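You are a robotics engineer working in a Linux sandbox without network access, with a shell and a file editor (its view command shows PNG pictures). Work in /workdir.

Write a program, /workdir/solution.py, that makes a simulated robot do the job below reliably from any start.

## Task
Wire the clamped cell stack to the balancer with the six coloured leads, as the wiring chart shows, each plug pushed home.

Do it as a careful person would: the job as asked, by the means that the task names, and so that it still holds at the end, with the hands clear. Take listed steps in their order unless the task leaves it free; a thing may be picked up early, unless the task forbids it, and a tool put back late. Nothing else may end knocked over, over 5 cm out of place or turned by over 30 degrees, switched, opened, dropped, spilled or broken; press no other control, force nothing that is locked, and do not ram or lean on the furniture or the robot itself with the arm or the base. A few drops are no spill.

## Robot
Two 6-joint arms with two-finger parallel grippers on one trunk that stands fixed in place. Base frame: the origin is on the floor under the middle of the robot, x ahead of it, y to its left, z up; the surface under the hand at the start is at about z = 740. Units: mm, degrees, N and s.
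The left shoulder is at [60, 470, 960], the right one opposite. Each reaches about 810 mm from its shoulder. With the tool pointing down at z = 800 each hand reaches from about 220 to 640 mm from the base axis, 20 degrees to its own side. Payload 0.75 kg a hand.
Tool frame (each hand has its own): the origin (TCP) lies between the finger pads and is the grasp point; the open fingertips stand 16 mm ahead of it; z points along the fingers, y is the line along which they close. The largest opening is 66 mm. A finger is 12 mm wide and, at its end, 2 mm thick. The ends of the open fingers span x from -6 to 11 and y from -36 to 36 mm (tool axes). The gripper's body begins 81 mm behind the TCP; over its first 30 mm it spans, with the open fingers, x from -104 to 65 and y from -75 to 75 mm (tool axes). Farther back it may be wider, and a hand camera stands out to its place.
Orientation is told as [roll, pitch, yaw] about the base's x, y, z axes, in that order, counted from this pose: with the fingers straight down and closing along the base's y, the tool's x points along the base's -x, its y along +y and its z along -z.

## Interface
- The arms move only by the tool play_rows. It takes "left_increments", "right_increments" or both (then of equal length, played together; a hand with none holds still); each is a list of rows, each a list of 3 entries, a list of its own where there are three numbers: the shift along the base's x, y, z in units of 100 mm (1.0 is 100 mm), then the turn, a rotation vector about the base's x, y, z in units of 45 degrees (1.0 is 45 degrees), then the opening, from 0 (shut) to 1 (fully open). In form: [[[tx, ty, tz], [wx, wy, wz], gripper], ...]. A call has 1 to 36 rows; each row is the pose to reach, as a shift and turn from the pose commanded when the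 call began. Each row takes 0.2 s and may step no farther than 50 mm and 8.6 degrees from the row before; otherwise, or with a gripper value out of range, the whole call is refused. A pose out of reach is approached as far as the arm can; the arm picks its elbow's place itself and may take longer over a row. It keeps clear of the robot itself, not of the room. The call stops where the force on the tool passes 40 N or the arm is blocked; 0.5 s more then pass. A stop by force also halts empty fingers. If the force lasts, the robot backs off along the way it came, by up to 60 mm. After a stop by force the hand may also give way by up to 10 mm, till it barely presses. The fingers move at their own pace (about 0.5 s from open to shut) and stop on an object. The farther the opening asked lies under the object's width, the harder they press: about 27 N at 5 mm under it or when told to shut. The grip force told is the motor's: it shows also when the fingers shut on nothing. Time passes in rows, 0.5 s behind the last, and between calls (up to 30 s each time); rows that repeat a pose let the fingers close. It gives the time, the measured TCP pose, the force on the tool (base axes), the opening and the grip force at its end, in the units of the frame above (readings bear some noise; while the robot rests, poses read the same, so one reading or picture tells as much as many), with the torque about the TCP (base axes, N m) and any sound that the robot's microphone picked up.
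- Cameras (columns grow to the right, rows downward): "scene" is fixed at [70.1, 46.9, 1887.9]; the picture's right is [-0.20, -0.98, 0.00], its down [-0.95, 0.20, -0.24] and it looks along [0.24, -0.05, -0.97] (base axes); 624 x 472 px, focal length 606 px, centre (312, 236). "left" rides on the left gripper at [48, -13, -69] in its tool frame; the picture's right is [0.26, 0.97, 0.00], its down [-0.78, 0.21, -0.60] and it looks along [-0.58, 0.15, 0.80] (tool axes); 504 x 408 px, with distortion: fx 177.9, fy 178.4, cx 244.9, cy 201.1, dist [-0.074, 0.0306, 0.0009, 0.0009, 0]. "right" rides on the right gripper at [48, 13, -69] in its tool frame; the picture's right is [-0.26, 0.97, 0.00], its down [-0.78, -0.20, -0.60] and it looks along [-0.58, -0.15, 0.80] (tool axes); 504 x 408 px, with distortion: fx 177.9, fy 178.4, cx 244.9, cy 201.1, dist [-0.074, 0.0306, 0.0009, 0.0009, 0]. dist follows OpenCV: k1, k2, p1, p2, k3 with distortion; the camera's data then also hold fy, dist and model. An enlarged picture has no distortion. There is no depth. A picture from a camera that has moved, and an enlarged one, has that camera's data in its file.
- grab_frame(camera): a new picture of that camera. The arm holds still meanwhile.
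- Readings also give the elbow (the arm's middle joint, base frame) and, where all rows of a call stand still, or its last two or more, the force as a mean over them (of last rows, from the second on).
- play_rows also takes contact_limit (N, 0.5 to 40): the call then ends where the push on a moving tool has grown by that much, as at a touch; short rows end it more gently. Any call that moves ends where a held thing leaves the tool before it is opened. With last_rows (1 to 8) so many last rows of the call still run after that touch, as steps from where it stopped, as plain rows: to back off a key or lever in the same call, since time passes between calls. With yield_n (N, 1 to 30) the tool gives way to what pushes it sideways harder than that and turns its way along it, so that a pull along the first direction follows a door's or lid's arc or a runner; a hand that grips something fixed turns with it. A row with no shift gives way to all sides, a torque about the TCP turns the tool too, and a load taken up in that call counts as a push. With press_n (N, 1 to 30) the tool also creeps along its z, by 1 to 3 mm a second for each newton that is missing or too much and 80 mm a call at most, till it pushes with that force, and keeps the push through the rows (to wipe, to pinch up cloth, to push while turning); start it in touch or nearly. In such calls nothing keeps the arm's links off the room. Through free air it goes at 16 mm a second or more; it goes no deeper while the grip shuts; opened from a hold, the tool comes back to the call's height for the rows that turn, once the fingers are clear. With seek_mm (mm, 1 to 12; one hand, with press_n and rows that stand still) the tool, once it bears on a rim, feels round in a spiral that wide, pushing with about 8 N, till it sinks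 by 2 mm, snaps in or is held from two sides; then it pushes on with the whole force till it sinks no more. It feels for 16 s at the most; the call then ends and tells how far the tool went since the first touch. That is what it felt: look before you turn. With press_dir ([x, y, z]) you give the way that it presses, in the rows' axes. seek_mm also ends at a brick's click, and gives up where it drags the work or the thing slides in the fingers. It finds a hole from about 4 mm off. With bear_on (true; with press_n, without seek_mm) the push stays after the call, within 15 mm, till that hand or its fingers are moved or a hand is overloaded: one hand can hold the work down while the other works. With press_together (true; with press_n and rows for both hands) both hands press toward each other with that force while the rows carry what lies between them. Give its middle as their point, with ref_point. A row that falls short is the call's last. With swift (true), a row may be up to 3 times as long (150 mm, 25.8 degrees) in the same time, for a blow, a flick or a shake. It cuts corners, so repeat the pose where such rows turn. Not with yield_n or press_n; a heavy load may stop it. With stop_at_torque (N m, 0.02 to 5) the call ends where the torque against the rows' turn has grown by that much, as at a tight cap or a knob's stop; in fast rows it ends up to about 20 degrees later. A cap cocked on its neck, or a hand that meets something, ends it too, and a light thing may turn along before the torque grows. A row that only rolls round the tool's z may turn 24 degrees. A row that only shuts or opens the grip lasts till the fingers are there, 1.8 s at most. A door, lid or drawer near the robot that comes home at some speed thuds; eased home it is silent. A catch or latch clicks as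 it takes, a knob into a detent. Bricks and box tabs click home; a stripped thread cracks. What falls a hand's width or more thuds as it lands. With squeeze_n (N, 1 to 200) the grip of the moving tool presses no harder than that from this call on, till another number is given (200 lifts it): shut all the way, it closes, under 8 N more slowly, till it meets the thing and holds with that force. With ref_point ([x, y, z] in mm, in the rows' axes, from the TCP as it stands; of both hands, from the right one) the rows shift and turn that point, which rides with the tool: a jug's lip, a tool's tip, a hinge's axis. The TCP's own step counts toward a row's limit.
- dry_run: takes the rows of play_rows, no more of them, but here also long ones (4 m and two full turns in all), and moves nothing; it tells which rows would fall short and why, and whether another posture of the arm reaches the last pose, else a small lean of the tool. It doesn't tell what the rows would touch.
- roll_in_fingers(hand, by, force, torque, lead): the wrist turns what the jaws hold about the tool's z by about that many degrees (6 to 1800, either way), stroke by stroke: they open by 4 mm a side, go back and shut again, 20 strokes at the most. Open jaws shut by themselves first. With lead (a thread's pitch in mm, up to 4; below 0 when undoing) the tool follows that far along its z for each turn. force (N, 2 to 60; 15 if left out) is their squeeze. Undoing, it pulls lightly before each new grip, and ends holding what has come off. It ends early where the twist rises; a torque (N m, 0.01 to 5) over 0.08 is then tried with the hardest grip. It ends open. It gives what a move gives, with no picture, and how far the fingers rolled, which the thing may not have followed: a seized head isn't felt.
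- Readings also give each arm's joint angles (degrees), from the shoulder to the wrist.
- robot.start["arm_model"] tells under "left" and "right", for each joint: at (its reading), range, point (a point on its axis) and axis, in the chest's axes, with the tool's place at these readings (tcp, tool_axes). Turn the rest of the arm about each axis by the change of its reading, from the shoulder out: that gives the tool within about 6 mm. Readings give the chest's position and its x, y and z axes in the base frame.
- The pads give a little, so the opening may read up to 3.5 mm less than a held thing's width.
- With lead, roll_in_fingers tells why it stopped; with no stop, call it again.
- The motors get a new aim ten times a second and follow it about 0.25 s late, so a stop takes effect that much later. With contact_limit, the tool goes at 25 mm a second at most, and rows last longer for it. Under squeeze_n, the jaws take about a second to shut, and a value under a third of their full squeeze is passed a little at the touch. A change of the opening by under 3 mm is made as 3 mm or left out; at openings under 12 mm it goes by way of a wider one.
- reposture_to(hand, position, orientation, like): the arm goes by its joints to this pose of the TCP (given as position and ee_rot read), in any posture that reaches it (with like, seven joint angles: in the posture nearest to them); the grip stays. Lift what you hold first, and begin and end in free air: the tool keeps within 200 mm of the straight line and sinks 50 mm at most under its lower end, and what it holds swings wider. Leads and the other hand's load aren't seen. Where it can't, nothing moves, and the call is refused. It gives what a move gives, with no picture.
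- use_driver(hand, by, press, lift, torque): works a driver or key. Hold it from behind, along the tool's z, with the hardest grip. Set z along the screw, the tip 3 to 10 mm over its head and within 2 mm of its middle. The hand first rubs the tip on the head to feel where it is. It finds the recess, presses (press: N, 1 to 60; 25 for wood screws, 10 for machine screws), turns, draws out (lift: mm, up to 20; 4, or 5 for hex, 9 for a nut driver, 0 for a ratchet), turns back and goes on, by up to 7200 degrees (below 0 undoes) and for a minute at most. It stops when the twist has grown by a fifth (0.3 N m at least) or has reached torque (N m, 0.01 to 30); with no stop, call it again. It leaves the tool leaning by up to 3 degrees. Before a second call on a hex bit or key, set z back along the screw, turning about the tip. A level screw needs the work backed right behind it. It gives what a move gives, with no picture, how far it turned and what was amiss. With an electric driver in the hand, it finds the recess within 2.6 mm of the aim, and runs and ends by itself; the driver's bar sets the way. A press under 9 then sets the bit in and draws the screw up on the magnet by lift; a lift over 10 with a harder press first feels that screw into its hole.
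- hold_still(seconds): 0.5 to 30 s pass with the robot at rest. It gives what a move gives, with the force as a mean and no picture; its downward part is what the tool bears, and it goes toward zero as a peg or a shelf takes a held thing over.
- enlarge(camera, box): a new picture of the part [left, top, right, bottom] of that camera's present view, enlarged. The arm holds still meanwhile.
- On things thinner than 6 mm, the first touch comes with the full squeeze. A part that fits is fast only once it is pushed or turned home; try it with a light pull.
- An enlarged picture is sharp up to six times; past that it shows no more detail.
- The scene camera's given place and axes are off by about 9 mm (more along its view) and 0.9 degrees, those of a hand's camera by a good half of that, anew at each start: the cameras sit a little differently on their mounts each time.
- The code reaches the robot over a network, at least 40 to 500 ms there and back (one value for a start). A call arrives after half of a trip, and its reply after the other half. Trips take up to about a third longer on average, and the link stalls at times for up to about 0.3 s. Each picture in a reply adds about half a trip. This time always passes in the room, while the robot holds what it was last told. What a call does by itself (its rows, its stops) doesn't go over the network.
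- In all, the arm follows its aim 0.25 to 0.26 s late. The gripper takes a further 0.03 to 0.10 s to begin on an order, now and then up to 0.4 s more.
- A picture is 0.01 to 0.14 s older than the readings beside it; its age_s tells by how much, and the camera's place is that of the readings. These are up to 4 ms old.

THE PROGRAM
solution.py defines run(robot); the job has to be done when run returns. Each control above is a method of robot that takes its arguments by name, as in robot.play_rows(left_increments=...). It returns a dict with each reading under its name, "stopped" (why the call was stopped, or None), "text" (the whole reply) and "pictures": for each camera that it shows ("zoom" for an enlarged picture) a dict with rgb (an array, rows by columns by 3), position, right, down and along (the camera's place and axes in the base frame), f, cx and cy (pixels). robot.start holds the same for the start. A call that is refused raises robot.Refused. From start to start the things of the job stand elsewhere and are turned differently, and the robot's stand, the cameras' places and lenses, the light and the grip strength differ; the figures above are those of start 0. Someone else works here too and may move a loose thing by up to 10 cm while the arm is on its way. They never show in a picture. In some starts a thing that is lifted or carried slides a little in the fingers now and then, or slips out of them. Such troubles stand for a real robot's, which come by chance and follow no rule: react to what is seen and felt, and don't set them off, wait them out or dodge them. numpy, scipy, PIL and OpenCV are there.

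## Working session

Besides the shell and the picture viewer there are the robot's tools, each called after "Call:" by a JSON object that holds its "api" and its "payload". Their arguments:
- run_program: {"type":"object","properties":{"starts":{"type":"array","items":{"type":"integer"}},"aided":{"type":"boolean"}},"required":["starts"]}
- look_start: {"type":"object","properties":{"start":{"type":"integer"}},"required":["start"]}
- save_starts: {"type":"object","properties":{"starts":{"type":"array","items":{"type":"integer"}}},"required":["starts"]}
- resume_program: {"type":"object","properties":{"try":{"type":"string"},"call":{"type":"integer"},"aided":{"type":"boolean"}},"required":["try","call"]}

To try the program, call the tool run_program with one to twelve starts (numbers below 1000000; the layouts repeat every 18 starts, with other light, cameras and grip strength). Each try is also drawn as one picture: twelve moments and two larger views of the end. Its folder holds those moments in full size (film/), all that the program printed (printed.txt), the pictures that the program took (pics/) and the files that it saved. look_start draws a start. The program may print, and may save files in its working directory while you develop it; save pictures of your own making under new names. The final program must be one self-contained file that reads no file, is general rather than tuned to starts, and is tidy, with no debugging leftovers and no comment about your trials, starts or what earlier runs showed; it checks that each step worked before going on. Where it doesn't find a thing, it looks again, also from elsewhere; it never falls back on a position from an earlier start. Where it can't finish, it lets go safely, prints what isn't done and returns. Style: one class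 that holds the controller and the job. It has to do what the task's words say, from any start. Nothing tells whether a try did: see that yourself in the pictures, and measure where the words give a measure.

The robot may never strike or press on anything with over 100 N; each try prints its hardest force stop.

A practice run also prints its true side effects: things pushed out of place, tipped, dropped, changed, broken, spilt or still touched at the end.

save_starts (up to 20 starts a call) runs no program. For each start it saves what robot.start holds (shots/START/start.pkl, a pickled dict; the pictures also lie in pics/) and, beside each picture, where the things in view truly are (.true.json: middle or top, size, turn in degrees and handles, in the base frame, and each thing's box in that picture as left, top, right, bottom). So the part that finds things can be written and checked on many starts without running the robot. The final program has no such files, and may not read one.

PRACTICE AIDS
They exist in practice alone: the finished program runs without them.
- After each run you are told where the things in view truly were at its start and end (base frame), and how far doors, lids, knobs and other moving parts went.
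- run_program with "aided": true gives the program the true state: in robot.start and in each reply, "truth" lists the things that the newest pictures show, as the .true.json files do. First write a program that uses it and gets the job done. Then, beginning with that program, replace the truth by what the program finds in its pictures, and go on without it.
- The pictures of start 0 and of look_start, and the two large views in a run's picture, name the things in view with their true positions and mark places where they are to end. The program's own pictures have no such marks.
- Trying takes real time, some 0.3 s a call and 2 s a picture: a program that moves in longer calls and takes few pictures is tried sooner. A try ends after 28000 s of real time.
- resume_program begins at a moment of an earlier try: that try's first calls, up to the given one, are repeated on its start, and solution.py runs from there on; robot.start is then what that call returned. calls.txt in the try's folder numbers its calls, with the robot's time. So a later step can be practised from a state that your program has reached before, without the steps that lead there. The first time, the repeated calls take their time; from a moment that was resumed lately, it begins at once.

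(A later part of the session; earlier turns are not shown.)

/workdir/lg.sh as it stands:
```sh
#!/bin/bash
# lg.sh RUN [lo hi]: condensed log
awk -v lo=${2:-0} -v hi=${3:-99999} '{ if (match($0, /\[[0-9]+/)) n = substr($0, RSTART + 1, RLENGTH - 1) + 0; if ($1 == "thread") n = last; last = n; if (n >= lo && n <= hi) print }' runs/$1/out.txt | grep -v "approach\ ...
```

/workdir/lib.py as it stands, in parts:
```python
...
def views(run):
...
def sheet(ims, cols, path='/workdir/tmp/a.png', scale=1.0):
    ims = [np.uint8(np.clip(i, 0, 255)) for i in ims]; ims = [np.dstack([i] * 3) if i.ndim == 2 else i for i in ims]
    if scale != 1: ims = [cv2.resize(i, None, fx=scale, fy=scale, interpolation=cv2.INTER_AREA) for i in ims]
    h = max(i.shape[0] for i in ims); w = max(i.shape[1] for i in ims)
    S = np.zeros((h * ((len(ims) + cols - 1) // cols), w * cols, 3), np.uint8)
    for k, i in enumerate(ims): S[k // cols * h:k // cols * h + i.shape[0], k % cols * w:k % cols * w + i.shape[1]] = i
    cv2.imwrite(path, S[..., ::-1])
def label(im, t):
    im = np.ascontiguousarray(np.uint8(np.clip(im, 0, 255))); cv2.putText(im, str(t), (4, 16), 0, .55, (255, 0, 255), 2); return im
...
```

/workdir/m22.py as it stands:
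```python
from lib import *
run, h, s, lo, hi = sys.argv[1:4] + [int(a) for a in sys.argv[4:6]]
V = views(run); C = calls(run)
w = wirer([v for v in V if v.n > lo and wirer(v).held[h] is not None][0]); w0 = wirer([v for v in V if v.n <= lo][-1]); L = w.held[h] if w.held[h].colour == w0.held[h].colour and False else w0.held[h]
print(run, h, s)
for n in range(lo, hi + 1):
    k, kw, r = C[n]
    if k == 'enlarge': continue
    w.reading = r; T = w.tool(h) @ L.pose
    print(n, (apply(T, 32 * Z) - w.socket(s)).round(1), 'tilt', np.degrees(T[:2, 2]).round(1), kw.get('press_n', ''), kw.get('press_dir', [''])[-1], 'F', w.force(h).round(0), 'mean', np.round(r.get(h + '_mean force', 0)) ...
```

Call:
{"api": "run_program", "payload": {"starts": [7,10,12,14,18,19,20,24,26,29,31,33], "aided": true}}

```text
start 7: the program ran to its end; ended at 1610 s after 836 calls; force stops 0; side effects: none; picture: runs/033_start7/film.png
truly, at the start (base frame, mm): green lead middle [536.0, 266.0, 743.0]; green plug middle [397.0, 303.0, 746.0], turned -97.0 degrees; green plug middle [390.0, 259.0, 746.0], turned -93.0 degrees; white lead middle [550.0, 211.0, 744.0]; white plug middle [401.0, 199.0, 746.0], turned -83.0 degrees; white plug middle [421.0, 157.0, 746.0], turned -74.0 degrees; black lead middle [516.0, 78.0, 743.0]; black plug middle [376.0, 112.0, 746.0], turned -95.0 degrees; black plug middle [372.0, 69.0, 746.0], turned -95.0 degrees; blue lead middle [501.0, -371.0, 743.0]; blue plug middle [356.0, -376.0, 746.0], turned -79.0 degrees; blue plug middle [364.0, -419.0, 746.0], turned -79.0 degrees; red lead middle [396.0, -481.0, 743.0]; red plug middle [261.0, -439.0, 746.0], turned -105.0 degrees; red plug middle [249.0, -481.0, 746.0], turned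 -105.0 degrees; yellow lead middle [574.0, -565.0, 743.0]
truly, at the end (base frame, mm): green lead middle [392.0, -186.0, 857.0]; green plug middle [357.0, -65.0, 876.0], turned -108.0 degrees; green plug middle [407.0, -310.0, 799.0], turned -30.0 degrees; white lead middle [404.0, -183.0, 852.0]; white plug middle [417.0, -65.0, 876.0], turned -179.0 degrees; white plug middle [357.0, -310.0, 800.0], turned -171.0 degrees; black lead middle [307.0, -138.0, 880.0]; black plug middle [357.0, -15.0, 876.0], turned -23.0 degrees; black plug middle [407.0, -220.0, 799.0], turned -14.0 degrees; blue lead middle [331.0, -178.0, 832.0]; blue plug middle [417.0, -115.0, 876.0], turned -37.0 degrees; blue plug middle [357.0, -220.0, 799.0], turned 76.0 degrees; red lead middle [276.0, -170.0, 861.0]; red plug middle [357.0, -265.0, 799.0], turned 78.0 degrees; red plug middle [357.0, -115.0, 876.0], turned 56.0 degrees; yellow lead middle [356.0, -157.0, 893.0]
B3:2 4:2 B4:2 5:2 B2:2 3:2 T:2 6:3 B0:2 1:2 B1:? 2:?
B3:2 4:2 B4:2 5:2 B2:2 3:2 T:2 6:3 B0:2 1:2 B1:? 2:?

start 10: the program ran to its end; ended at 1497 s after 856 calls; force stops 1, the hardest at 40 N; side effects: none; picture: runs/033_start10/film.png
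truly, at the start (base frame, mm): green lead middle [522.0, 295.0, 743.0]; green plug middle [377.0, 290.0, 746.0], turned -79.0 degrees; green plug middle [385.0, 247.0, 746.0], turned -79.0 degrees; white lead middle [509.0, 141.0, 743.0]; white plug middle [368.0, 172.0, 746.0], turned -93.0 degrees; white plug middle [365.0, 128.0, 746.0], turned -93.0 degrees; black lead middle [491.0, 62.0, 743.0]; black plug middle [347.0, 53.0, 746.0], turned -78.0 degrees; black plug middle [356.0, 10.0, 746.0], turned -78.0 degrees; blue lead middle [597.0, -445.0, 743.0]; blue plug middle [473.0, -371.0, 746.0], turned -112.0 degrees; blue plug middle [456.0, -412.0, 746.0], turned -112.0 degrees; red lead middle [492.0, -445.0, 743.0]; red plug middle [361.0, -391.0, 746.0], turned -105.0 degrees; red plug middle [350.0, -434.0, 746.0], turned -105.0 degrees; yellow lead middle [498.0, -572.0, 743.0]
truly, at the end (base frame, mm): green lead middle [508.0, -183.0, 844.0]; green plug middle [457.0, -65.0, 876.0], turned -121.0 degrees; green plug middle [507.0, -310.0, 799.0], turned -81.0 degrees; white lead middle [511.0, -185.0, 857.0]; white plug middle [517.0, -65.0, 876.0], turned -165.0 degrees; white plug middle [457.0, -310.0, 800.0], turned -165.0 degrees; black lead middle [407.0, -131.0, 872.0]; black plug middle [457.0, -15.0, 876.0], turned 8.0 degrees; black plug middle [507.0, -220.0, 799.0], turned -60.0 degrees; blue lead middle [537.0, -155.0, 835.0]; blue plug middle [457.0, -220.0, 799.0], turned 23.0 degrees; blue plug middle [517.0, -115.0, 876.0], turned -44.0 degrees; red lead middle [501.0, -177.0, 852.0]; red plug middle [457.0, -265.0, 799.0], turned 49.0 degrees; red plug middle [457.0, -115.0, 876.0], turned -73.0 degrees; yellow lead middle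 [566.0, -132.0, 851.0]
B3:-2 4:-3 B4:-2 5:-3 B2:-2 3:-3 T:-2 6:-3 B0:-2 1:-3 B1:? 2:?
B3:-2 4:-3 B4:-2 5:-3 B2:-2 3:-3 T:-2 6:-2 B0:-2 1:-3 B1:? 2:?

start 12: the program ran to its end; ended at 1709 s after 872 calls; force stops 0; side effects: none; picture: runs/033_start12/film.png
truly, at the start (base frame, mm): green lead middle [523.0, 362.0, 743.0]; green plug middle [387.0, 410.0, 746.0], turned -99.0 degrees; green plug middle [378.0, 366.0, 746.0], turned -102.0 degrees; white lead middle [595.0, 352.0, 745.0]; white plug middle [456.0, 310.0, 747.0], turned -64.0 degrees; white plug middle [475.0, 272.0, 747.0], turned -62.0 degrees; black lead middle [407.0, 195.0, 743.0]; black plug middle [296.0, 147.0, 746.0], turned -85.0 degrees; black plug middle [300.0, 103.0, 746.0], turned -85.0 degrees; blue lead middle [490.0, -253.0, 743.0]; blue plug middle [352.0, -224.0, 746.0], turned -102.0 degrees; blue plug middle [343.0, -267.0, 746.0], turned -102.0 degrees; red lead middle [569.0, -303.0, 743.0]; red plug middle [425.0, -288.0, 746.0], turned -87.0 degrees; red plug middle [427.0, -331.0, 746.0], turned -87.0 degrees; yellow lead middle [588.0, -484.0, 743.0]
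truly, at the end (base frame, mm): green lead middle [405.0, -77.0, 848.0]; green plug middle [407.0, 85.0, 876.0], turned 147.0 degrees; green plug middle [457.0, -160.0, 799.0], turned -59.0 degrees; white lead middle [378.0, -42.0, 874.0]; white plug middle [467.0, 85.0, 876.0], turned 76.0 degrees; white plug middle [407.0, -160.0, 799.0], turned -73.0 degrees; black lead middle [385.0, 21.0, 905.0]; black plug middle [457.0, -70.0, 799.0], turned -66.0 degrees; black plug middle [407.0, 135.0, 876.0], turned 51.0 degrees; blue lead middle [384.0, 51.0, 875.0]; blue plug middle [467.0, 35.0, 876.0], turned -109.0 degrees; blue plug middle [407.0, -70.0, 799.0], turned 31.0 degrees; red lead middle [385.0, -46.0, 846.0]; red plug middle [407.0, 35.0, 876.0], turned 13.0 degrees; red plug middle [407.0, -115.0, 799.0], turned 39.0 degrees; yellow lead middle [451.0, 4.0, 909.0]
B3:-2 4:-1 B4:-2 5:-1 B2:-2 3:-1 T:-2 6:-1 B0:-2 1:-1 B1:? 2:?
B3:-2 4:-1 B4:-2 5:-1 B2:-2 3:-1 T:-2 6:-1 B0:-2 1:-1 B1:? 2:?

start 14: the program ran to its end; ended at 1871 s after 1043 calls; force stops 1, the hardest at 40 N; side effects: none; picture: runs/033_start14/film.png
truly, at the start (base frame, mm): green lead middle [488.0, 316.0, 743.0]; green plug middle [344.0, 332.0, 746.0], turned -88.0 degrees; green plug middle [346.0, 289.0, 746.0], turned -88.0 degrees; white lead middle [639.0, 216.0, 743.0]; white plug middle [504.0, 208.0, 746.0], turned -94.0 degrees; white plug middle [501.0, 164.0, 746.0], turned -94.0 degrees; black lead middle [500.0, 147.0, 743.0]; black plug middle [361.0, 177.0, 746.0], turned -64.0 degrees; black plug middle [380.0, 137.0, 746.0], turned -64.0 degrees; blue lead middle [435.0, -344.0, 745.0]; blue plug middle [313.0, -264.0, 746.0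], turned -111.0 degrees; blue plug middle [297.0, -305.0, 746.0], turned -111.0 degrees; red lead middle [449.0, -372.0, 743.0]; red plug middle [306.0, -346.0, 746.0], turned -92.0 degrees; red plug middle [305.0, -390.0, 746.0], turned -92.0 degrees; yellow lead middle [474.0, -484.0, 743.0]
truly, at the end (base frame, mm): green lead middle [445.0, -134.0, 861.0]; green plug middle [407.0, -15.0, 876.0], turned -109.0 degrees; green plug middle [457.0, -260.0, 799.0], turned -56.0 degrees; white lead middle [467.0, -121.0, 842.0]; white plug middle [467.0, -15.0, 876.0], turned -165.0 degrees; white plug middle [407.0, -260.0, 799.0], turned -180.0 degrees; black lead middle [368.0, -59.0, 868.0]; black plug middle [457.0, -170.0, 799.0], turned -128.0 degrees; black plug middle [407.0, 35.0, 876.0], turned 164.0 degrees; blue lead middle [383.0, -77.0, 842.0]; blue plug middle [467.0, -65.0, 876.0], turned -35.0 degrees; blue plug middle [407.0, -170.0, 799.0], turned 43.0 degrees; red lead middle [351.0, -105.0, 841.0]; red plug middle [407.0, -65.0, 876.0], turned -82.0 degrees; red plug middle [407.0, -215.0, 799.0], turned 62.0 degrees; yellow lead middle [402.0, -105.0, 890.0]
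B3:-1 4:-1 B4:-1 5:-1 B2:-1 3:-1 T:-1 6:-1 B0:-1 1:-1 B1:? 2:?
B3:-1 4:-1 B4:-1 5:-1 B2:-1 3:-1 T:-1 6:-1 B0:-1 1:-1 B1:? 2:?

start 18: the program ran to its end; ended at 1965 s after 1105 calls; force stops 4, the hardest at 40 N; side effects: none; picture: runs/033_start18/film.png
truly, at the start (base frame, mm): green lead middle [522.0, 424.0, 743.0]; green plug middle [378.0, 419.0, 746.0], turned -80.0 degrees; green plug middle [386.0, 376.0, 746.0], turned -80.0 degrees; white lead middle [504.0, 276.0, 745.0]; white plug middle [356.0, 283.0, 747.0], turned -84.0 degrees; white plug middle [369.0, 237.0, 746.0], turned -89.0 degrees; black lead middle [418.0, 254.0, 743.0]; black plug middle [278.0, 219.0, 746.0], turned -68.0 degrees; black plug middle [294.0, 179.0, 746.0], turned -71.0 degrees; blue lead middle [388.0, -277.0, 752.0]; blue plug middle [283.0, -229.0, 746.0], turned -79.0 degrees; blue plug middle [291.0, -273.0, 746.0], turned -80.0 degrees; red lead middle [560.0, -422.0, 743.0]; red plug middle [430.0, -359.0, 746.0], turned -107.0 degrees; red plug middle [417.0, -401.0, 746.0], turned -107.0 degrees; yellow lead middle [427.0, -349.0, 745.0]
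truly, at the end (base frame, mm): green lead middle [407.0, -91.0, 849.0]; green plug middle [407.0, -210.0, 799.0], turned -30.0 degrees; green plug middle [357.0, 35.0, 877.0], turned 143.0 degrees; white lead middle [370.0, -102.0, 886.0]; white plug middle [417.0, 35.0, 876.0], turned 150.0 degrees; white plug middle [357.0, -210.0, 799.0], turned -165.0 degrees; black lead middle [305.0, -62.0, 811.0]; black plug middle [357.0, 84.0, 883.0], turned 165.0 degrees; black plug middle [343.0, -270.0, 750.0], turned -121.0 degrees; blue lead middle [399.0, -97.0, 832.0]; blue plug middle [357.0, -120.0, 799.0], turned -120.0 degrees; blue plug middle [417.0, -15.0, 876.0], turned -9.0 degrees; red lead middle [320.0, -53.0, 825.0]; red plug middle [357.0, -15.0, 876.0], turned -5.0 degrees; red plug middle [357.0, -165.0, 799.0], turned 76.0 degrees; yellow lead middle [348.0, -21.0, 870.0]
B3:-3 4:-3 B4:-3 5:-3 B2:-3 3:-3 T:-3 6:-3 B0:4 1:- B1:? 2:?
B3:-3 4:-3 B4:-3 5:-3 B2:-2 3:-3 T:-3 6:-3 B0:4 1:- B1:? 2:?

start 19: the program ran to its end; ended at 1746 s after 938 calls; force stops 0; side effects: none; picture: runs/033_start19/film.png
truly, at the start (base frame, mm): green lead middle [618.0, 432.0, 743.0]; green plug middle [479.0, 390.0, 746.0], turned -64.0 degrees; green plug middle [498.0, 351.0, 746.0], turned -64.0 degrees; white lead middle [492.0, 258.0, 743.0]; white plug middle [349.0, 278.0, 746.0], turned -89.0 degrees; white plug middle [349.0, 234.0, 746.0], turned -89.0 degrees; black lead middle [499.0, 154.0, 743.0]; black plug middle [384.0, 147.0, 746.0], turned -107.0 degrees; black plug middle [370.0, 105.0, 746.0], turned -107.0 degrees; blue lead middle [641.0, -268.0, 743.0]; blue plug middle [494.0, -253.0, 746.0], turned -79.0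 degrees; blue plug middle [503.0, -296.0, 746.0], turned -79.0 degrees; red lead middle [493.0, -325.0, 745.0]; red plug middle [374.0, -241.0, 746.0], turned -94.0 degrees; red plug middle [371.0, -284.0, 746.0], turned -94.0 degrees; yellow lead middle [493.0, -305.0, 743.0]
truly, at the end (base frame, mm): green lead middle [467.0, -107.0, 846.0]; green plug middle [457.0, 35.0, 876.0], turned 162.0 degrees; green plug middle [507.0, -210.0, 800.0], turned -93.0 degrees; white lead middle [464.0, -105.0, 871.0]; white plug middle [517.0, 35.0, 876.0], turned 179.0 degrees; white plug middle [457.0, -210.0, 799.0], turned -87.0 degrees; black lead middle [428.0, -9.0, 903.0]; black plug middle [457.0, 85.0, 876.0], turned -97.0 degrees; black plug middle [507.0, -120.0, 799.0], turned 114.0 degrees; blue lead middle [415.0, -22.0, 868.0]; blue plug middle [517.0, -15.0, 876.0], turned -135.0 degrees; blue plug middle [457.0, -120.0, 799.0], turned -75.0 degrees; red lead middle [459.0, -103.0, 848.0]; red plug middle [457.0, -15.0, 876.0], turned -22.0 degrees; red plug middle [457.0, -165.0, 799.0], turned 24.0 degrees; yellow lead middle [465.0, -27.0, 903.0]
B3:-2 4:-2 B4:-2 5:-2 B2:-2 3:-2 T:-2 6:-2 B0:-2 1:-2 B1:? 2:?
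B3:-2 4:-2 B4:-2 5:-2 B2:-2 3:-1 T:-2 6:-2 B0:-2 1:-2 B1:? 2:?

start 20: the program ran to its end; ended at 1345 s after 787 calls; force stops 1, the hardest at 46 N; side effects: none; picture: runs/033_start20/film.png
truly, at the start (base frame, mm): green lead middle [612.0, 274.0, 744.0]; green plug middle [474.0, 315.0, 747.0], turned -98.0 degrees; green plug middle [467.0, 271.0, 747.0], turned -98.0 degrees; white lead middle [463.0, 261.0, 743.0]; white plug middle [323.0, 223.0, 746.0], turned -66.0 degrees; white plug middle [341.0, 183.0, 746.0], turned -66.0 degrees; black lead middle [552.0, 93.0, 743.0]; black plug middle [423.0, 158.0, 746.0], turned -108.0 degrees; black plug middle [410.0, 116.0, 746.0], turned -108.0 degrees; blue lead middle [621.0, -353.0, 743.0]; blue plug middle [470.0, -335.0, 746.0], turned -87.0 degrees; blue plug middle [485.0, -384.0, 746.0], turned -91.0 degrees; red lead middle [478.0, -387.0, 743.0]; red plug middle [333.0, -393.0, 746.0], turned -79.0 degrees; red plug middle [342.0, -436.0, 746.0], turned -79.0 degrees; yellow lead middle [602.0, -473.0, 743.0]
truly, at the end (base frame, mm): green lead middle [427.0, -144.0, 855.0]; green plug middle [457.0, -260.0, 800.0], turned 16.0 degrees; green plug middle [407.0, -15.0, 876.0], turned -17.0 degrees; white lead middle [436.0, -135.0, 871.0]; white plug middle [467.0, -15.0, 876.0], turned -164.0 degrees; white plug middle [407.0, -260.0, 799.0], turned -92.0 degrees; black lead middle [368.0, -84.0, 874.0]; black plug middle [407.0, 35.0, 877.0], turned -7.0 degrees; black plug middle [457.0, -170.0, 799.0], turned -64.0 degrees; blue lead middle [365.0, -65.0, 858.0]; blue plug middle [467.0, -65.0, 876.0], turned -160.0 degrees; blue plug middle [407.0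, -170.0, 799.0], turned -46.0 degrees; red lead middle [337.0, -136.0, 836.0]; red plug middle [407.0, -65.0, 876.0], turned -80.0 degrees; red plug middle [407.0, -215.0, 799.0], turned 60.0 degrees; yellow lead middle [405.0, -101.0, 890.0]
B3:-0 4:-0 B4:-0 5:-0 B2:-0 3:-0 T:-0 6:-0 B0:1 1:-0 B1:? 2:?
B3:-0 4:-0 B4:-0 5:-0 B2:-0 3:1 T:-0 6:-0 B0:1 1:-0 B1:? 2:?

start 24: the program ran to its end; ended at 1828 s after 985 calls; force stops 0; side effects: none; picture: runs/033_start24/film.png
truly, at the start (base frame, mm): green lead middle [497.0, 331.0, 743.0]; green plug middle [352.0, 336.0, 746.0], turned -83.0 degrees; green plug middle [357.0, 293.0, 746.0], turned -83.0 degrees; white lead middle [612.0, 215.0, 743.0]; white plug middle [469.0, 234.0, 746.0], turned -89.0 degrees; white plug middle [470.0, 190.0, 746.0], turned -89.0 degrees; black lead middle [494.0, 100.0, 743.0]; black plug middle [360.0, 122.0, 746.0], turned -106.0 degrees; black plug middle [348.0, 80.0, 746.0], turned -106.0 degrees; blue lead middle [487.0, -322.0, 744.0]; blue plug middle [366.0, -265.0, 746.0], turned -62.0 degrees; blue plug middle [386.0, -305.0, 746.0], turned -64.0 degrees; red lead middle [514.0, -357.0, 743.0]; red plug middle [369.0, -360.0, 746.0], turned -80.0 degrees; red plug middle [377.0, -404.0, 746.0], turned -80.0 degrees; yellow lead middle [555.0, -478.0, 743.0]
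truly, at the end (base frame, mm): green lead middle [527.0, -131.0, 845.0]; green plug middle [507.0, -260.0, 800.0], turned -92.0 degrees; green plug middle [457.0, -15.0, 876.0], turned -178.0 degrees; white lead middle [516.0, -135.0, 855.0]; white plug middle [517.0, -15.0, 876.0], turned -164.0 degrees; white plug middle [457.0, -260.0, 800.0], turned -175.0 degrees; black lead middle [426.0, -61.0, 845.0]; black plug middle [457.0, 35.0, 876.0], turned 96.0 degrees; black plug middle [507.0, -170.0, 799.0], turned -66.0 degrees; blue lead middle [479.0, -134.0, 849.0]; blue plug middle [457.0, -170.0, 801.0], turned -1.0 degrees; blue plug middle [517.0, -65.0, 876.0], turned 54.0 degrees; red lead middle [398.0, -102.0, 831.0]; red plug middle [457.0, -65.0, 876.0], turned -76.0 degrees; red plug middle [457.0, -215.0, 800.0], turned 8.0 degrees; yellow lead middle [462.0, -104.0, 894.0]
B3:-1 4:2 B4:-1 5:-1 B2:-1 3:-1 T:-1 6:-1 B0:-1 1:-1 B1:? 2:?
B3:-1 4:1 B4:-1 5:-0 B2:-1 3:-0 T:-1 6:-0 B0:-1 1:-1 B1:? 2:?

start 26: the program ran to its end; ended at 2360 s after 1201 calls; force stops 4, the hardest at 141 N; side effects: none; picture: runs/033_start26/film.png
truly, at the start (base frame, mm): green lead middle [541.0, 384.0, 743.0]; green plug middle [397.0, 382.0, 746.0], turned -80.0 degrees; green plug middle [404.0, 339.0, 746.0], turned -80.0 degrees; white lead middle [536.0, 297.0, 743.0]; white plug middle [393.0, 278.0, 746.0], turned -74.0 degrees; white plug middle [405.0, 236.0, 746.0], turned -74.0 degrees; black lead middle [460.0, 155.0, 743.0]; black plug middle [337.0, 163.0, 746.0], turned -112.0 degrees; black plug middle [321.0, 122.0, 746.0], turned -112.0 degrees; blue lead middle [438.0, -282.0, 743.0]; blue plug middle [295.0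, -262.0, 746.0], turned -89.0 degrees; blue plug middle [295.0, -306.0, 746.0], turned -89.0 degrees; red lead middle [460.0, -365.0, 743.0]; red plug middle [315.0, -355.0, 746.0], turned -85.0 degrees; red plug middle [319.0, -399.0, 746.0], turned -85.0 degrees; yellow lead middle [545.0, -458.0, 743.0]
truly, at the end (base frame, mm): green lead middle [441.0, -80.0, 859.0]; green plug middle [407.0, 35.0, 876.0], turned -87.0 degrees; green plug middle [457.0, -210.0, 799.0], turned -88.0 degrees; white lead middle [460.0, -78.0, 844.0]; white plug middle [467.0, 35.0, 876.0], turned -178.0 degrees; white plug middle [407.0, -210.0, 799.0], turned -166.0 degrees; black lead middle [423.0, -101.0, 877.0]; black plug middle [457.0, -269.0, 755.0], turned 152.0 degrees; black plug middle [407.0, 85.0, 876.0], turned 58.0 degrees; blue lead middle [385.0, -10.0, 842.0]; blue plug middle [467.0, -15.0, 876.0], turned -83.0 degrees; blue plug middle [407.0, -120.0, 799.0], turned 25.0 degrees; red lead middle [372.0, -58.0, 824.0]; red plug middle [407.0, -15.0, 876.0], turned -3.0 degrees; red plug middle [407.0, -165.0, 800.0], turned 53.0 degrees; yellow lead middle [500.0, -42.0, 893.0]
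B3:-1 4:-0 B4:-1 5:1 B2:-1 3:-0 T:-1 6:-0 B0:0 1:- B1:? 2:?
B3:-1 4:-0 B4:-1 5:1 B2:-1 3:-0 T:-1 6:-0 B0:-1 1:- B1:? 2:?

start 29: the program ran to its end; ended at 1563 s after 931 calls; force stops 1, the hardest at 46 N; side effects: none; picture: runs/033_start29/film.png
truly, at the start (base frame, mm): green lead middle [532.0, 338.0, 743.0]; green plug middle [402.0, 401.0, 746.0], turned -107.0 degrees; green plug middle [389.0, 359.0, 746.0], turned -107.0 degrees; white lead middle [445.0, 195.0, 743.0]; white plug middle [324.0, 274.0, 746.0], turned -114.0 degrees; white plug middle [306.0, 234.0, 746.0], turned -114.0 degrees; black lead middle [463.0, 147.0, 748.0]; black plug middle [327.0, 174.0, 746.0], turned -103.0 degrees; black plug middle [317.0, 132.0, 746.0], turned -103.0 degrees; blue lead middle [539.0, -287.0, 744.0]; blue plug middle [390.0, -276.0, 746.0], turned -90.0 degrees; blue plug middle [404.0, -313.0, 746.0], turned -90.0 degrees; red lead middle [457.0, -317.0, 743.0]; red plug middle [311.0, -315.0, 746.0], turned -81.0 degrees; red plug middle [319.0, -359.0, 746.0], turned -84.0 degrees; yellow lead middle [619.0, -439.0, 743.0]
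truly, at the end (base frame, mm): green lead middle [472.0, -79.0, 841.0]; green plug middle [407.0, 35.0, 876.0], turned -74.0 degrees; green plug middle [457.0, -210.0, 799.0], turned -73.0 degrees; white lead middle [437.0, -77.0, 853.0]; white plug middle [467.0, 35.0, 876.0], turned 164.0 degrees; white plug middle [407.0, -210.0, 799.0], turned -167.0 degrees; black lead middle [354.0, -30.0, 864.0]; black plug middle [407.0, 85.0, 876.0], turned -28.0 degrees; black plug middle [457.0, -120.0, 799.0], turned -51.0 degrees; blue lead middle [363.0, -64.0, 847.0]; blue plug middle [407.0, -120.0, 799.0], turned -148.0 degrees; blue plug middle [467.0, -15.0, 876.0], turned -21.0 degrees; red lead middle [353.0, -58.0, 842.0]; red plug middle [407.0, -15.0, 876.0], turned -94.0 degrees; red plug middle [407.0, -165.0, 799.0], turned 47.0 degrees; yellow lead middle [412.0, -54.0, 877.0]
B3:-0 4:-1 B4:-0 5:-1 B2:-0 3:-1 T:-0 6:-1 B0:-0 1:-1 B1:? 2:?
B3:-0 4:-1 B4:-0 5:-1 B2:-0 3:-1 T:-0 6:-1 B0:-0 1:-1 B1:? 2:?

start 31: the program ran to its end; ended at 1509 s after 849 calls; force stops 1, the hardest at 40 N; side effects: none; picture: runs/033_start31/film.png
truly, at the start (base frame, mm): green lead middle [600.0, 270.0, 745.0]; green plug middle [493.0, 368.0, 747.0], turned -122.0 degrees; white lead middle [519.0, 290.0, 744.0]; white plug middle [375.0, 296.0, 746.0], turned -83.0 degrees; white plug middle [380.0, 252.0, 746.0], turned -83.0 degrees; black lead middle [552.0, 210.0, 743.0]; black plug middle [410.0, 192.0, 746.0], turned -76.0 degrees; black plug middle [420.0, 150.0, 746.0], turned -74.0 degrees; blue lead middle [486.0, -223.0, 777.0]; blue plug middle [365.0, -250.0, 746.0], turned -75.0 degrees; blue plug middle [377.0,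 -293.0, 746.0], turned -75.0 degrees; red lead middle [490.0, -307.0, 743.0]; red plug middle [354.0, -355.0, 746.0], turned -62.0 degrees; red plug middle [375.0, -394.0, 746.0], turned -62.0 degrees; yellow lead middle [636.0, -566.0, 743.0]; yellow plug middle [515.0, -486.0, 746.0], turned -114.0 degrees
truly, at the end (base frame, mm): green lead middle [417.0, -98.0, 866.0]; green plug middle [457.0, 35.0, 876.0], turned 79.0 degrees; green plug middle [507.0, -210.0, 799.0], turned -162.0 degrees; white lead middle [526.0, -76.0, 849.0]; white plug middle [517.0, 35.0, 876.0], turned 8.0 degrees; white plug middle [457.0, -210.0, 799.0], turned 104.0 degrees; black lead middle [446.0, -49.0, 878.0]; black plug middle [457.0, 85.0, 876.0], turned 162.0 degrees; black plug middle [507.0, -120.0, 799.0], turned -53.0 degrees; blue lead middle [406.0, -63.0, 848.0]; blue plug middle [517.0, -15.0, 876.0], turned -29.0 degrees; blue plug middle [457.0, -120.0, 799.0], turned -170.0 degrees; red lead middle [379.0, -83.0, 855.0]; red plug middle [457.0, -15.0, 876.0], turned -22.0 degrees; red plug middle [457.0, -165.0, 799.0], turned 30.0 degrees; yellow lead middle [461.0, -36.0, 889.0]
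B3:-2 4:-2 B4:-2 5:-2 B2:-2 3:-2 T:-2 6:-2 B0:-2 1:-2 B1:? 2:?
B3:-2 4:-2 B4:-2 5:-2 B2:-2 3:-2 T:-2 6:-2 B0:-2 1:-2 B1:? 2:?

start 33: the program ran to its end; ended at 1491 s after 825 calls; force stops 0; side effects: none; picture: runs/033_start33/film.png
truly, at the start (base frame, mm): green lead middle [560.0, 185.0, 743.0]; green plug middle [439.0, 265.0, 746.0], turned -115.0 degrees; green plug middle [421.0, 225.0, 746.0], turned -115.0 degrees; white lead middle [457.0, 213.0, 747.0]; white plug middle [315.0, 204.0, 746.0], turned -78.0 degrees; white plug middle [324.0, 161.0, 746.0], turned -78.0 degrees; black lead middle [369.0, -141.0, 767.0]; black plug middle [315.0, -25.0, 746.0], turned -100.0 degrees; black plug middle [307.0, -68.0, 746.0], turned -100.0 degrees; blue lead middle [449.0, -377.0, 743.0]; blue plug middle [304.0, -357.0, 746.0], turned -83.0 degrees; blue plug middle [309.0, -401.0, 746.0], turned -83.0 degrees; red lead middle [467.0, -481.0, 743.0]; red plug middle [327.0, -446.0, 746.0], turned -95.0 degrees; red plug middle [323.0, -490.0, 746.0], turned -95.0 degrees; yellow lead middle [489.0, -623.0, 743.0]
truly, at the end (base frame, mm): green lead middle [390.0, -196.0, 837.0]; green plug middle [407.0, -65.0, 876.0], turned 91.0 degrees; green plug middle [457.0, -310.0, 799.0], turned -138.0 degrees; white lead middle [474.0, -165.0, 837.0]; white plug middle [407.0, -310.0, 799.0], turned -74.0 degrees; white plug middle [467.0, -65.0, 876.0], turned -164.0 degrees; black lead middle [365.0, -133.0, 846.0]; black plug middle [407.0, -14.0, 876.0], turned 171.0 degrees; black plug middle [457.0, -220.0, 799.0], turned 152.0 degrees; blue lead middle [383.0, -123.0, 844.0]; blue plug middle [467.0, -115.0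, 876.0], turned -61.0 degrees; blue plug middle [407.0, -220.0, 799.0], turned 61.0 degrees; red lead middle [443.0, -170.0, 843.0]; red plug middle [407.0, -265.0, 799.0], turned 77.0 degrees; red plug middle [407.0, -115.0, 876.0], turned -79.0 degrees; yellow lead middle [502.0, -129.0, 849.0]
B3:-1 4:-1 B4:-1 5:-1 B2:-1 3:-1 T:-1 6:-1 B0:-1 1:-1 B1:? 2:?
B3:-1 4:-1 B4:-1 5:-1 B2:-1 3:-1 T:-1 6:-1 B0:-1 1:-1 B1:? 2:?
```

```bash
cd /workdir; for d in runs/033_*; do echo $d $(grep "TRUE" $d/out.txt | awk '{printf "%s:%s ", $2, $4}') STOP $(grep "STOP" $d/out.txt | grep -o "\[[0-9]*\]" | tr -d '\n') POP $(grep "pop" $d/out.txt | grep -o "\[[0-9]*\]" | tr -d '\n'); done
```

```text
runs/033_start10 blue:155 red:243 green:332 white:499 black:624 yellow:708 end:731 sabotage:792 mended:856 STOP [778] POP
runs/033_start12 blue:204 red:293 green:383 white:528 black:659 yellow:748 end:771 sabotage:812 mended:872 STOP POP
runs/033_start14 blue:158 red:241 green:321 white:520 black:846 yellow:931 end:954 sabotage:984 mended:1043 STOP [661][958] POP [632]
runs/033_start18 blue:242 red:325 green:415 white:528 black:959 yellow:1045 end:1068 sabotage:1082 mended:1105 STOP [608][716][721][870][951][956][1077] POP [631][892]
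runs/033_start19 blue:186 red:295 green:379 white:505 black:723 yellow:804 end:827 sabotage:874 mended:938 STOP [593] POP [636]
runs/033_start20 blue:183 red:265 green:376 white:482 black:590 yellow:688 end:711 sabotage:748 mended:787 STOP [743] POP
runs/033_start24 blue:235 red:332 green:426 white:588 black:772 yellow:853 end:876 sabotage:927 mended:985 STOP POP
runs/033_start26 blue:156 red:241 green:324 white:506 black:1024 yellow:1107 end:1130 sabotage:1160 mended:1201 STOP [620][685][688][741][902][1014][1019] POP [700]
runs/033_start29 blue:195 red:285 green:371 white:488 black:610 yellow:824 end:847 sabotage:889 mended:931 STOP [884] POP [724]
runs/033_start31 blue:193 red:275 green:400 white:508 black:630 yellow:754 end:777 sabotage:809 mended:849 STOP [804] POP
runs/033_start33 blue:162 red:248 green:369 white:488 black:600 yellow:690 end:713 sabotage:764 mended:825 STOP POP
runs/033_start7 blue:156 red:307 green:387 white:500 black:624 yellow:707 end:730 sabotage:775 mended:836 STOP POP
```

```bash
cd /workdir && W=175 ./lg.sh 033_start26 506 1024 | grep -v "rock\|hanging\|back_out"
```

```text
[506-510] aim[] -> * c50 left op28 lean0 st3 at [-101.  127. -117.] az158 lit8
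[510-520] close_on['left'] -> True op 11.8 miss [ 1.3 -2.6  0.6]
[522-524] hoist['left'] -> True 
[506-524] fetch['black'] -> True 
[535-541] close_on['right'] -> True op 11.8 miss [-1.2  0.5 -0.3]
[525-542] catch['right'] -> True 
[545-549] change_over['left'] -> None 
[563-570] close_on['left'] -> True op 11.8 miss [0.3 1.2 5.1]
[552-571] catch['left'] -> True 
[574-587] thread B0 True az60 q[  30.   38.   81.   54.   74. -115.] tip [-2.4 -1.3 -9.8] tilt [ 0.1 -2.1] lean40.7 corner[-14.6   0.1   3.
   [589] heard: snap
[587-590] press_home['left'] -> True z -17.2
[574-595] connect['left'] -> True 
[595-614] thread 1 True az-60 q[  25.   48.   71.   46.   74. -117.] tip [-1.7 -0.3 -7.2] tilt [-2.3  6.5] lean52.9 corner[-5.6  1.1 -6.5] 
   [620] STOP  18 (right hand): FORCE at 40 N 
[614-622] press_home['right'] -> False z -32.1
[622-623] draw_out['right', '1'] -> True 
[625-625] check_hold['right'] -> False lean52.9 corner[-5.6  1.1 -6.5] yaw-0.7 roll3.1 op11.8
[632-632] check_hold['right'] -> False lean52.9 corner[-5.6  1.1 -6.5] yaw-0.7 roll3.1 op11.8
[623-636] thread 1 True az-60 q[  28.   49.   71.   40.   70. -114.] tip [ -0.5  -1.2 -32.4] tilt [0.8 0.9] lean52.9 corner[-5.6  1.1 -6.5] 
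[636-643] press_home['right'] -> False z -31.8
[643-644] draw_out['right', '1'] -> True 
[647-647] check_hold['right'] -> False lean52.9 corner[-5.6  1.1 -6.5] yaw-0.7 roll3.1 op11.8
[653-653] check_hold['right'] -> False lean52.9 corner[-5.6  1.1 -6.5] yaw-0.7 roll3.1 op11.8
[644-659] thread 1 True az-30 q[  30.   65.   38.   31.   98. -125.] tip [ -5.1   1.8 -32.3] tilt [-0.3  1. ] lean52.9 corner[-5.6  1.1 -6.5] 
[659-666] press_home['right'] -> False z -31.4
[666-667] draw_out['right', '1'] -> True 
[671-671] check_hold['right'] -> False lean52.9 corner[-5.6  1.1 -6.5] yaw-0.7 roll3.1 op11.8
[677-677] check_hold['right'] -> False lean52.9 corner[-5.6  1.1 -6.5] yaw-0.7 roll3.1 op11.8
[667-681] thread 1 True az165 q[ 53.  38.  92. -51.  44. 102.] tip [  3.7  -1.7 -24.3] tilt [0.7 1.3] lean52.9 corner[-5.6  1.1 -6.5] 
   [685] STOP  18 (right hand): FORCE at 40 N 
   [688] STOP  15 (right hand): FORCE at 43 N 
[681-690] press_home['right'] -> False z -27.4
[690-691] draw_out['right', '1'] -> True 
[595-691] connect['right'] -> False 
[693-699] close_on['left'] -> True op 11.8 miss [-1.6 -1.5  2.1]
[691-699] regrip['left', 'B0'] -> True 
   [700] heard: pop
[699-701] draw_out['left', 'B0'] -> True 
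[691-702] unplug['left', 'B0'] -> True 
[702-706] change_over['right'] -> None 
[708-735] catch['right'] -> False 
[736-737] hoist['left'] -> True 
   [741] STOP  7 (left hand): the force on the tool changed by as much as was asked; the commanded pose now li
[735-745] lay_down['left'] -> None 
[745-772] refind['black'] -> True 
[772-775] aim[] -> * c11 left op28 lean44 st0 at [ -64.  334. -117.] az142 lit8
[775-782] close_on['left'] -> True op 11.8 miss [-0.4 -0.2  1.6]
[784-786] hoist['left'] -> True 
[745-786] fetch['black'] -> True 
[787-815] catch['right'] -> False 
[816-817] hoist['left'] -> True 
[815-824] lay_down['left'] -> None 
[824-849] refind['black'] -> True 
[849-851] aim[] -> * c14 left op28 lean44 st0 at [  -0.  317. -115.] az144 lit13
[851-857] close_on['left'] -> True op 11.8 miss [ 0.1 -0.7  0.9]
[859-860] hoist['left'] -> True 
[824-860] fetch['black'] -> True 
[890-897] close_on['right'] -> True op 11.8 miss [ 1.2 -0.2  5.3]
[861-898] catch['right'] -> True 
   [902] STOP  18 (right hand): FORCE at 141 N 
[906-906] draw_out['left', 'B0'] -> False 
[901-906] connect['left'] -> False 
[906-906] change_over['left'] -> None 
[908-936] catch['left'] -> False 
[937-938] hoist['right'] -> True 
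[936-945] lay_down['right'] -> None 
[945-949] refind['black'] -> True 
[949-952] aim[] -> * c19 right op28 lean44 st0 at [ -57. -388. -116.] az176 lit7
[952-958] close_on['right'] -> True op 11.8 miss [-0.   0.   0.4]
[960-961] hoist['right'] -> True 
[945-961] fetch['black'] -> True 
[971-983] close_on['left'] -> True op 11.8 miss [ 1.2 -0.   1.5]
[962-984] catch['left'] -> True 
[987-1005] thread B0 True az45 q[  33.   42.   69.   43.   83. -114.] tip [-2.2 -0.5 -9.4] tilt [5.2 4.2] lean39.8 corner[-9.2  0.2  2.6] 
   [1007] heard: snap
[1005-1008] press_home['left'] -> True z -16.1
[987-1013] connect['left'] -> True 
   [1014] STOP  12 (right hand): the held thing left the tool; the commanded pose is now the measured one
   [1014] heard: thud, thud
[1013-1015] hoist['right'] -> False 
   [1019] STOP  7 (right hand): the force on the tool changed by as much as was asked; the commanded pose now l
[1013-1023] lay_down['right'] -> None 
[506-1023] wire['black'] -> None 
TRUE black call 1024 t 1983.9 B3:-1 4:-0 B4:-1 5:1 B2:-1 3:-0 T:-1 6:-0 B0:0 1:- B1:? 2:?
MARK yellow call 1024 t 1983.9
[1024-1027] aim[] -> * c19 right op28 lean44 st0 at [ -31. -472. -117.] az-179 lit18
[1024-1037] fetch['yellow'] -> True 
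[1024-1106] wire['yellow'] -> None 
TRUE yellow call 1107 t 2148.6 B3:-1 4:-0 B4:-1 5:1 B2:-1 3:-0 T:-1 6:-0 B0:0 1:- B1:? 2:?
MARK end call 1107 t 2148.6
```

```bash
cd /workdir && W=175 ./lg.sh 033_start18 528 960 | grep -v "rock\|hanging\|back_out"
```

```text
[528-531] aim[] -> * c10 left op28 lean44 st0 at [-108.  184. -116.] az-158 lit12
[531-537] close_on['left'] -> True op 11.9 miss [0.5 0.  1.2]
[539-540] hoist['left'] -> True 
[528-540] fetch['black'] -> True 
[551-557] close_on['right'] -> True op 11.9 miss [-0.3  0.4 -0. ]
[541-558] catch['right'] -> True 
[561-575] thread B0 True az30 q[  34.   45.   67.   46.   95. -124.] tip [ 1.1  0.  -7.4] tilt [-4.2 -3. ] lean43.1 corner[-6.  -0.2  1.2] 
   [577] heard: snap
[575-578] press_home['left'] -> True z -15.3
[561-583] connect['left'] -> True 
[583-602] thread 1 True az-30 q[  30.   56.   57.   39.   94. -130.] tip [  1.9   0.7 -11.6] tilt [1.  0.9] lean42.3 corner[-7.6  0.3 -0.8] 
   [608] STOP  10 (right hand): FORCE at 40 N 
[602-610] press_home['right'] -> False z -22.6
[610-611] draw_out['right', '1'] -> True 
[613-613] check_hold['right'] -> False lean42.3 corner[-7.6  0.3 -0.8] yaw-0.1 roll0.8 op11.9
[611-620] thread 1 False az-30 q[  30.   55.   58.   40.   95. -128.] tip [-16.6   9.6  17. ] tilt [-19.5  13.6] lean66.8 corner[1.5 0.8 8.8] yaw
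[620-620] draw_out['right', '1'] -> True 
[583-620] connect['right'] -> False 
[623-630] close_on['left'] -> True op 11.9 miss [-0.7 -0.2  0.3]
[620-630] regrip['left', 'B0'] -> True 
   [631] heard: pop
[630-632] draw_out['left', 'B0'] -> True 
[620-633] unplug['left', 'B0'] -> True 
[633-637] change_over['right'] -> None 
[648-657] close_on['right'] -> False op 44.7 miss [  3.8  -0.  -46.8]
[681-687] close_on['right'] -> True op 11.9 miss [ 1.2 -0.6  3.4]
[639-688] catch['right'] -> True 
[691-695] change_over['left'] -> None 
[707-714] close_on['left'] -> True op 11.9 miss [3.1 0.8 4.6]
[697-715] catch['left'] -> True 
   [716] STOP  22 (left hand): FORCE at 40 N 
   [721] STOP  5 (right hand): the held thing left the tool; the commanded pose is now the measured one
[719-724] change_over['right'] -> None 
[726-754] catch['right'] -> False 
[755-756] hoist['left'] -> True 
[754-763] lay_down['left'] -> None 
[763-788] refind['black'] -> True 
[788-791] aim[] -> * c10 left op28 lean44 st0 at [ -62.  330. -116.] az-157 lit10
[791-797] close_on['left'] -> True op 11.9 miss [0.2 0.2 0.1]
[799-800] hoist['left'] -> True 
[763-800] fetch['black'] -> True 
[811-818] close_on['right'] -> True op 11.9 miss [0.2 0.4 0.4]
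[801-819] catch['right'] -> True 
[822-835] thread B0 True az45 q[  32.   38.   81.   51.   82. -122.] tip [ 1.3 -0.2 -8.9] tilt [-1.4 -2. ] lean39.9 corner[-4.9 -0.2  0.2] 
   [837] heard: snap
[835-838] press_home['left'] -> True z -15.6
[822-843] connect['left'] -> True 
[843-864] thread 1 True az-30 q[  29.   57.   56.   40.   95. -129.] tip [  2.    0.4 -10.6] tilt [-0.3  0.7] lean42.1 corner[-8.5  0.3 -0.8] 
   [870] STOP  10 (right hand): FORCE at 40 N 
[864-872] press_home['right'] -> False z -22.6
[872-873] draw_out['right', '1'] -> True 
[876-876] check_hold['right'] -> False lean42.1 corner[-8.5  0.3 -0.8] yaw-0.0 roll0.6 op11.9
[873-882] thread 1 False az-30 q[  30.   55.   58.   39.   95. -127.] tip [-1.8  1.9 17.6] tilt [-1.7  1. ] lean44.9 corner[-7.3  0.2 12.4] 
[882-882] draw_out['right', '1'] -> True 
[843-882] connect['right'] -> False 
[884-891] close_on['left'] -> True op 11.9 miss [ 0.4  0.1 -0.3]
[882-891] regrip['left', 'B0'] -> True 
   [892] heard: pop
[891-893] draw_out['left', 'B0'] -> True 
[882-894] unplug['left', 'B0'] -> True 
[894-898] change_over['right'] -> None 
[918-924] close_on['right'] -> True op 11.9 miss [ 0.6 -0.7  2.3]
[900-925] catch['right'] -> True 
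[928-945] thread B0 True az30 q[  32.   48.   65.   49.   98. -124.] tip [-0.2 -1.4 -7.1] tilt [-6.  -4.9] lean40.5 corner[-4.2 -0.3  0.2] 
   [951] STOP  3 (left hand): the held thing left the tool; the commanded pose is now the measured one
[945-953] press_home['left'] -> False z -22.4
[953-953] draw_out['left', 'B0'] -> False 
[928-953] connect['left'] -> False 
[953-953] change_over['left'] -> None 
   [956] STOP  18 (right hand): the held thing left the tool; the commanded pose is now the measured one
   [956] heard: thud
[957-957] catch['left'] -> False 
[528-958] wire['black'] -> None 
TRUE black call 959 t 1684.6 B3:-3 4:-3 B4:-3 5:-3 B2:-3 3:-3 T:-3 6:-3 B0:4 1:- B1:? 2:?
MARK yellow call 959 t 1684.6
[959-962] aim[] -> * c12 right op28 lean44 st0 at [ -91. -410. -117.] az-176 lit17
[959-972] fetch['yellow'] -> True 
[959-1044] wire['yellow'] -> None 
TRUE yellow call 1045 t 1834.3 B3:-3 4:-3 B4:-3 5:-3 B2:-3 3:-3 T:-3 6:-3 B0:4 1:- B1:? 2:?
MARK end call 1045 t 1834.3
```

```bash
cd /workdir && cat > m25.py <<'E'
# m25.py RUN items...: ov pictures (oN) and views (N)
from lib import *
ims=[]; cache={}
for a in sys.argv[1:]:
    if 'start' in a: run=a; V=views(run); continue
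    if a[0]=='o':
        f=[f for f in sorted(glob.glob('runs/%s/ov_*'%run)) if int(f.split('ov_')[1][:4])>=int(a[1:])][0]
        ims.append(label(cv2.resize(cv2.imread(f)[...,::-1],(504,408),interpolation=cv2.INTER_AREA),run[4:]+' '+f.split('/')[-1]))
    else:
        v=[v for v in V if v.n>=int(a)][0]; ims.append(label(v.rgb.copy(),'%s %d %s'%(run[4:],v.n,v.tag.split('<')[0])))
sheet(ims,min(len(ims),4 if len(ims)!=6 else 3),scale=.85)
E
python3 m25.py 033_start18 590 o608 613 o870 033_start26 603 o620 625 o902; W=175 ./lg.sh 033_start18 583 613; python3 m22.py 033_start18 right 1 596 610
```

```text
[583-602] thread 1 True az-30 q[  30.   56.   57.   39.   94. -130.] tip [  1.9   0.7 -11.6] tilt [1.  0.9] lean42.3 corner[-7.6  0.3 -0.8] 
[603-604] rock['right'] -> None 15 z -11.7
[604-605] rock['right'] -> None 18 z -13.3
[605-606] rock['right'] -> None 21 z -15.8
[606-607] rock['right'] -> None 24 z -20.6
   [608] STOP  10 (right hand): FORCE at 40 N 
[607-609] rock['right'] -> None 27 z -22.6
[602-610] press_home['right'] -> False z -22.6
[610-611] rock['right'] -> None -10 z 39.3
[610-611] draw_out['right', '1'] -> True 
[613-613] check_hold['right'] -> False lean42.3 corner[-7.6  0.3 -0.8] yaw-0.1 roll0.8 op11.9
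[611-620] thread 1 False az-30 q[  30.   55.   58.   40.   95. -128.] tip [-16.6   9.6  17. ] tilt [-19.5  13.6] lean66.8 corner[1.5 0.8 8.8] yaw
[583-620] connect['right'] -> False 
033_start18 right 1
596 [-0.6  0.8  0.8] tilt [0.1 0.5]   F [0. 0. 2.] mean 0 T [-0.17, 0.07, 0.02] g 29.0 False
597 [-1.9  0.  -0. ] tilt [-0.3  0.3]   F [-5. -3.  2.] mean 0 T [-0.04, -0.08, -0.14] g 29.0 False
598 [-2.3 -1.  -0.9] tilt [-0.4  0.2]   F [-11.  -5.   3.] mean 0 T [0.01, -0.06, -0.13] g 29.1 False
599 [-2.2 -1.1 -1. ] tilt [-0.4  0.2]   F [-5. -3.  4.] mean 0 T [-0.12, 0.13, 0.09] g 28.6 False
600 [-0.4  0.1 -1.5] tilt [-0.1  0.3]   F [-10.  -6.   3.] mean 0 T [-0.09, -0.01, -0.02] g 28.9 False
601 [ 1.6  0.8 -3.8] tilt [0.5 0.4]   F [-2. -0.  7.] mean 0 T [-0.14, 0.31, 0.06] g 29.1 False
602 [  1.6   0.9 -11.6] tilt [0.4 1.2] 5 -1 F [2. 1. 8.] mean 0 T [-0.05, 0.23, 0.1] g 28.7 False
603 [  1.7   0.9 -11.7] tilt [0.4 1.2] 12 -1.0 F [-2. -3. 15.] mean [-0. -1. 13.] T [-0.24, 0.4, 0.15] g 29.1 False
604 [  2.    1.4 -12.9] tilt [0.8 2.5] 15 -1.0 F [-3. -2. 16.] mean 0 T [0.12, 0.47, 0.14] g 28.8 False
605 [  3.3   0.6 -14.5] tilt [1.7 0.6] 18 -1.0 F [-8. -2. 19.] mean 0 T [0.22, 0.39, 0.03] g 29.4 False
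606 [  4.2   0.2 -17. ] tilt [1.7 0.6] 21 -1.0 F [-2.  4. 19.] mean 0 T [0.16, 0.68, 0.16] g 28.8 False
607 [  6.7  -0.6 -21.9] tilt [3.4 0.6] 24 -1.0 F [-3.  7. 23.] mean 0 T [0.11, 0.74, 0.14] g 28.8 False
608 [  5.4  -0.9 -23.8] tilt [-0.   0.8] 27 -1.0 F [12.  5.  1.] mean 0 T [-0.19, 0.27, 0.03] g 28.9 False
610 [  5.6  -0.8 -23.8] tilt [0.2 1. ] 1 -1.0 F [4. 1. 6.] mean [7. 2. 4.] T [-0.26, 0.38, 0.02] g 29.0 False
```

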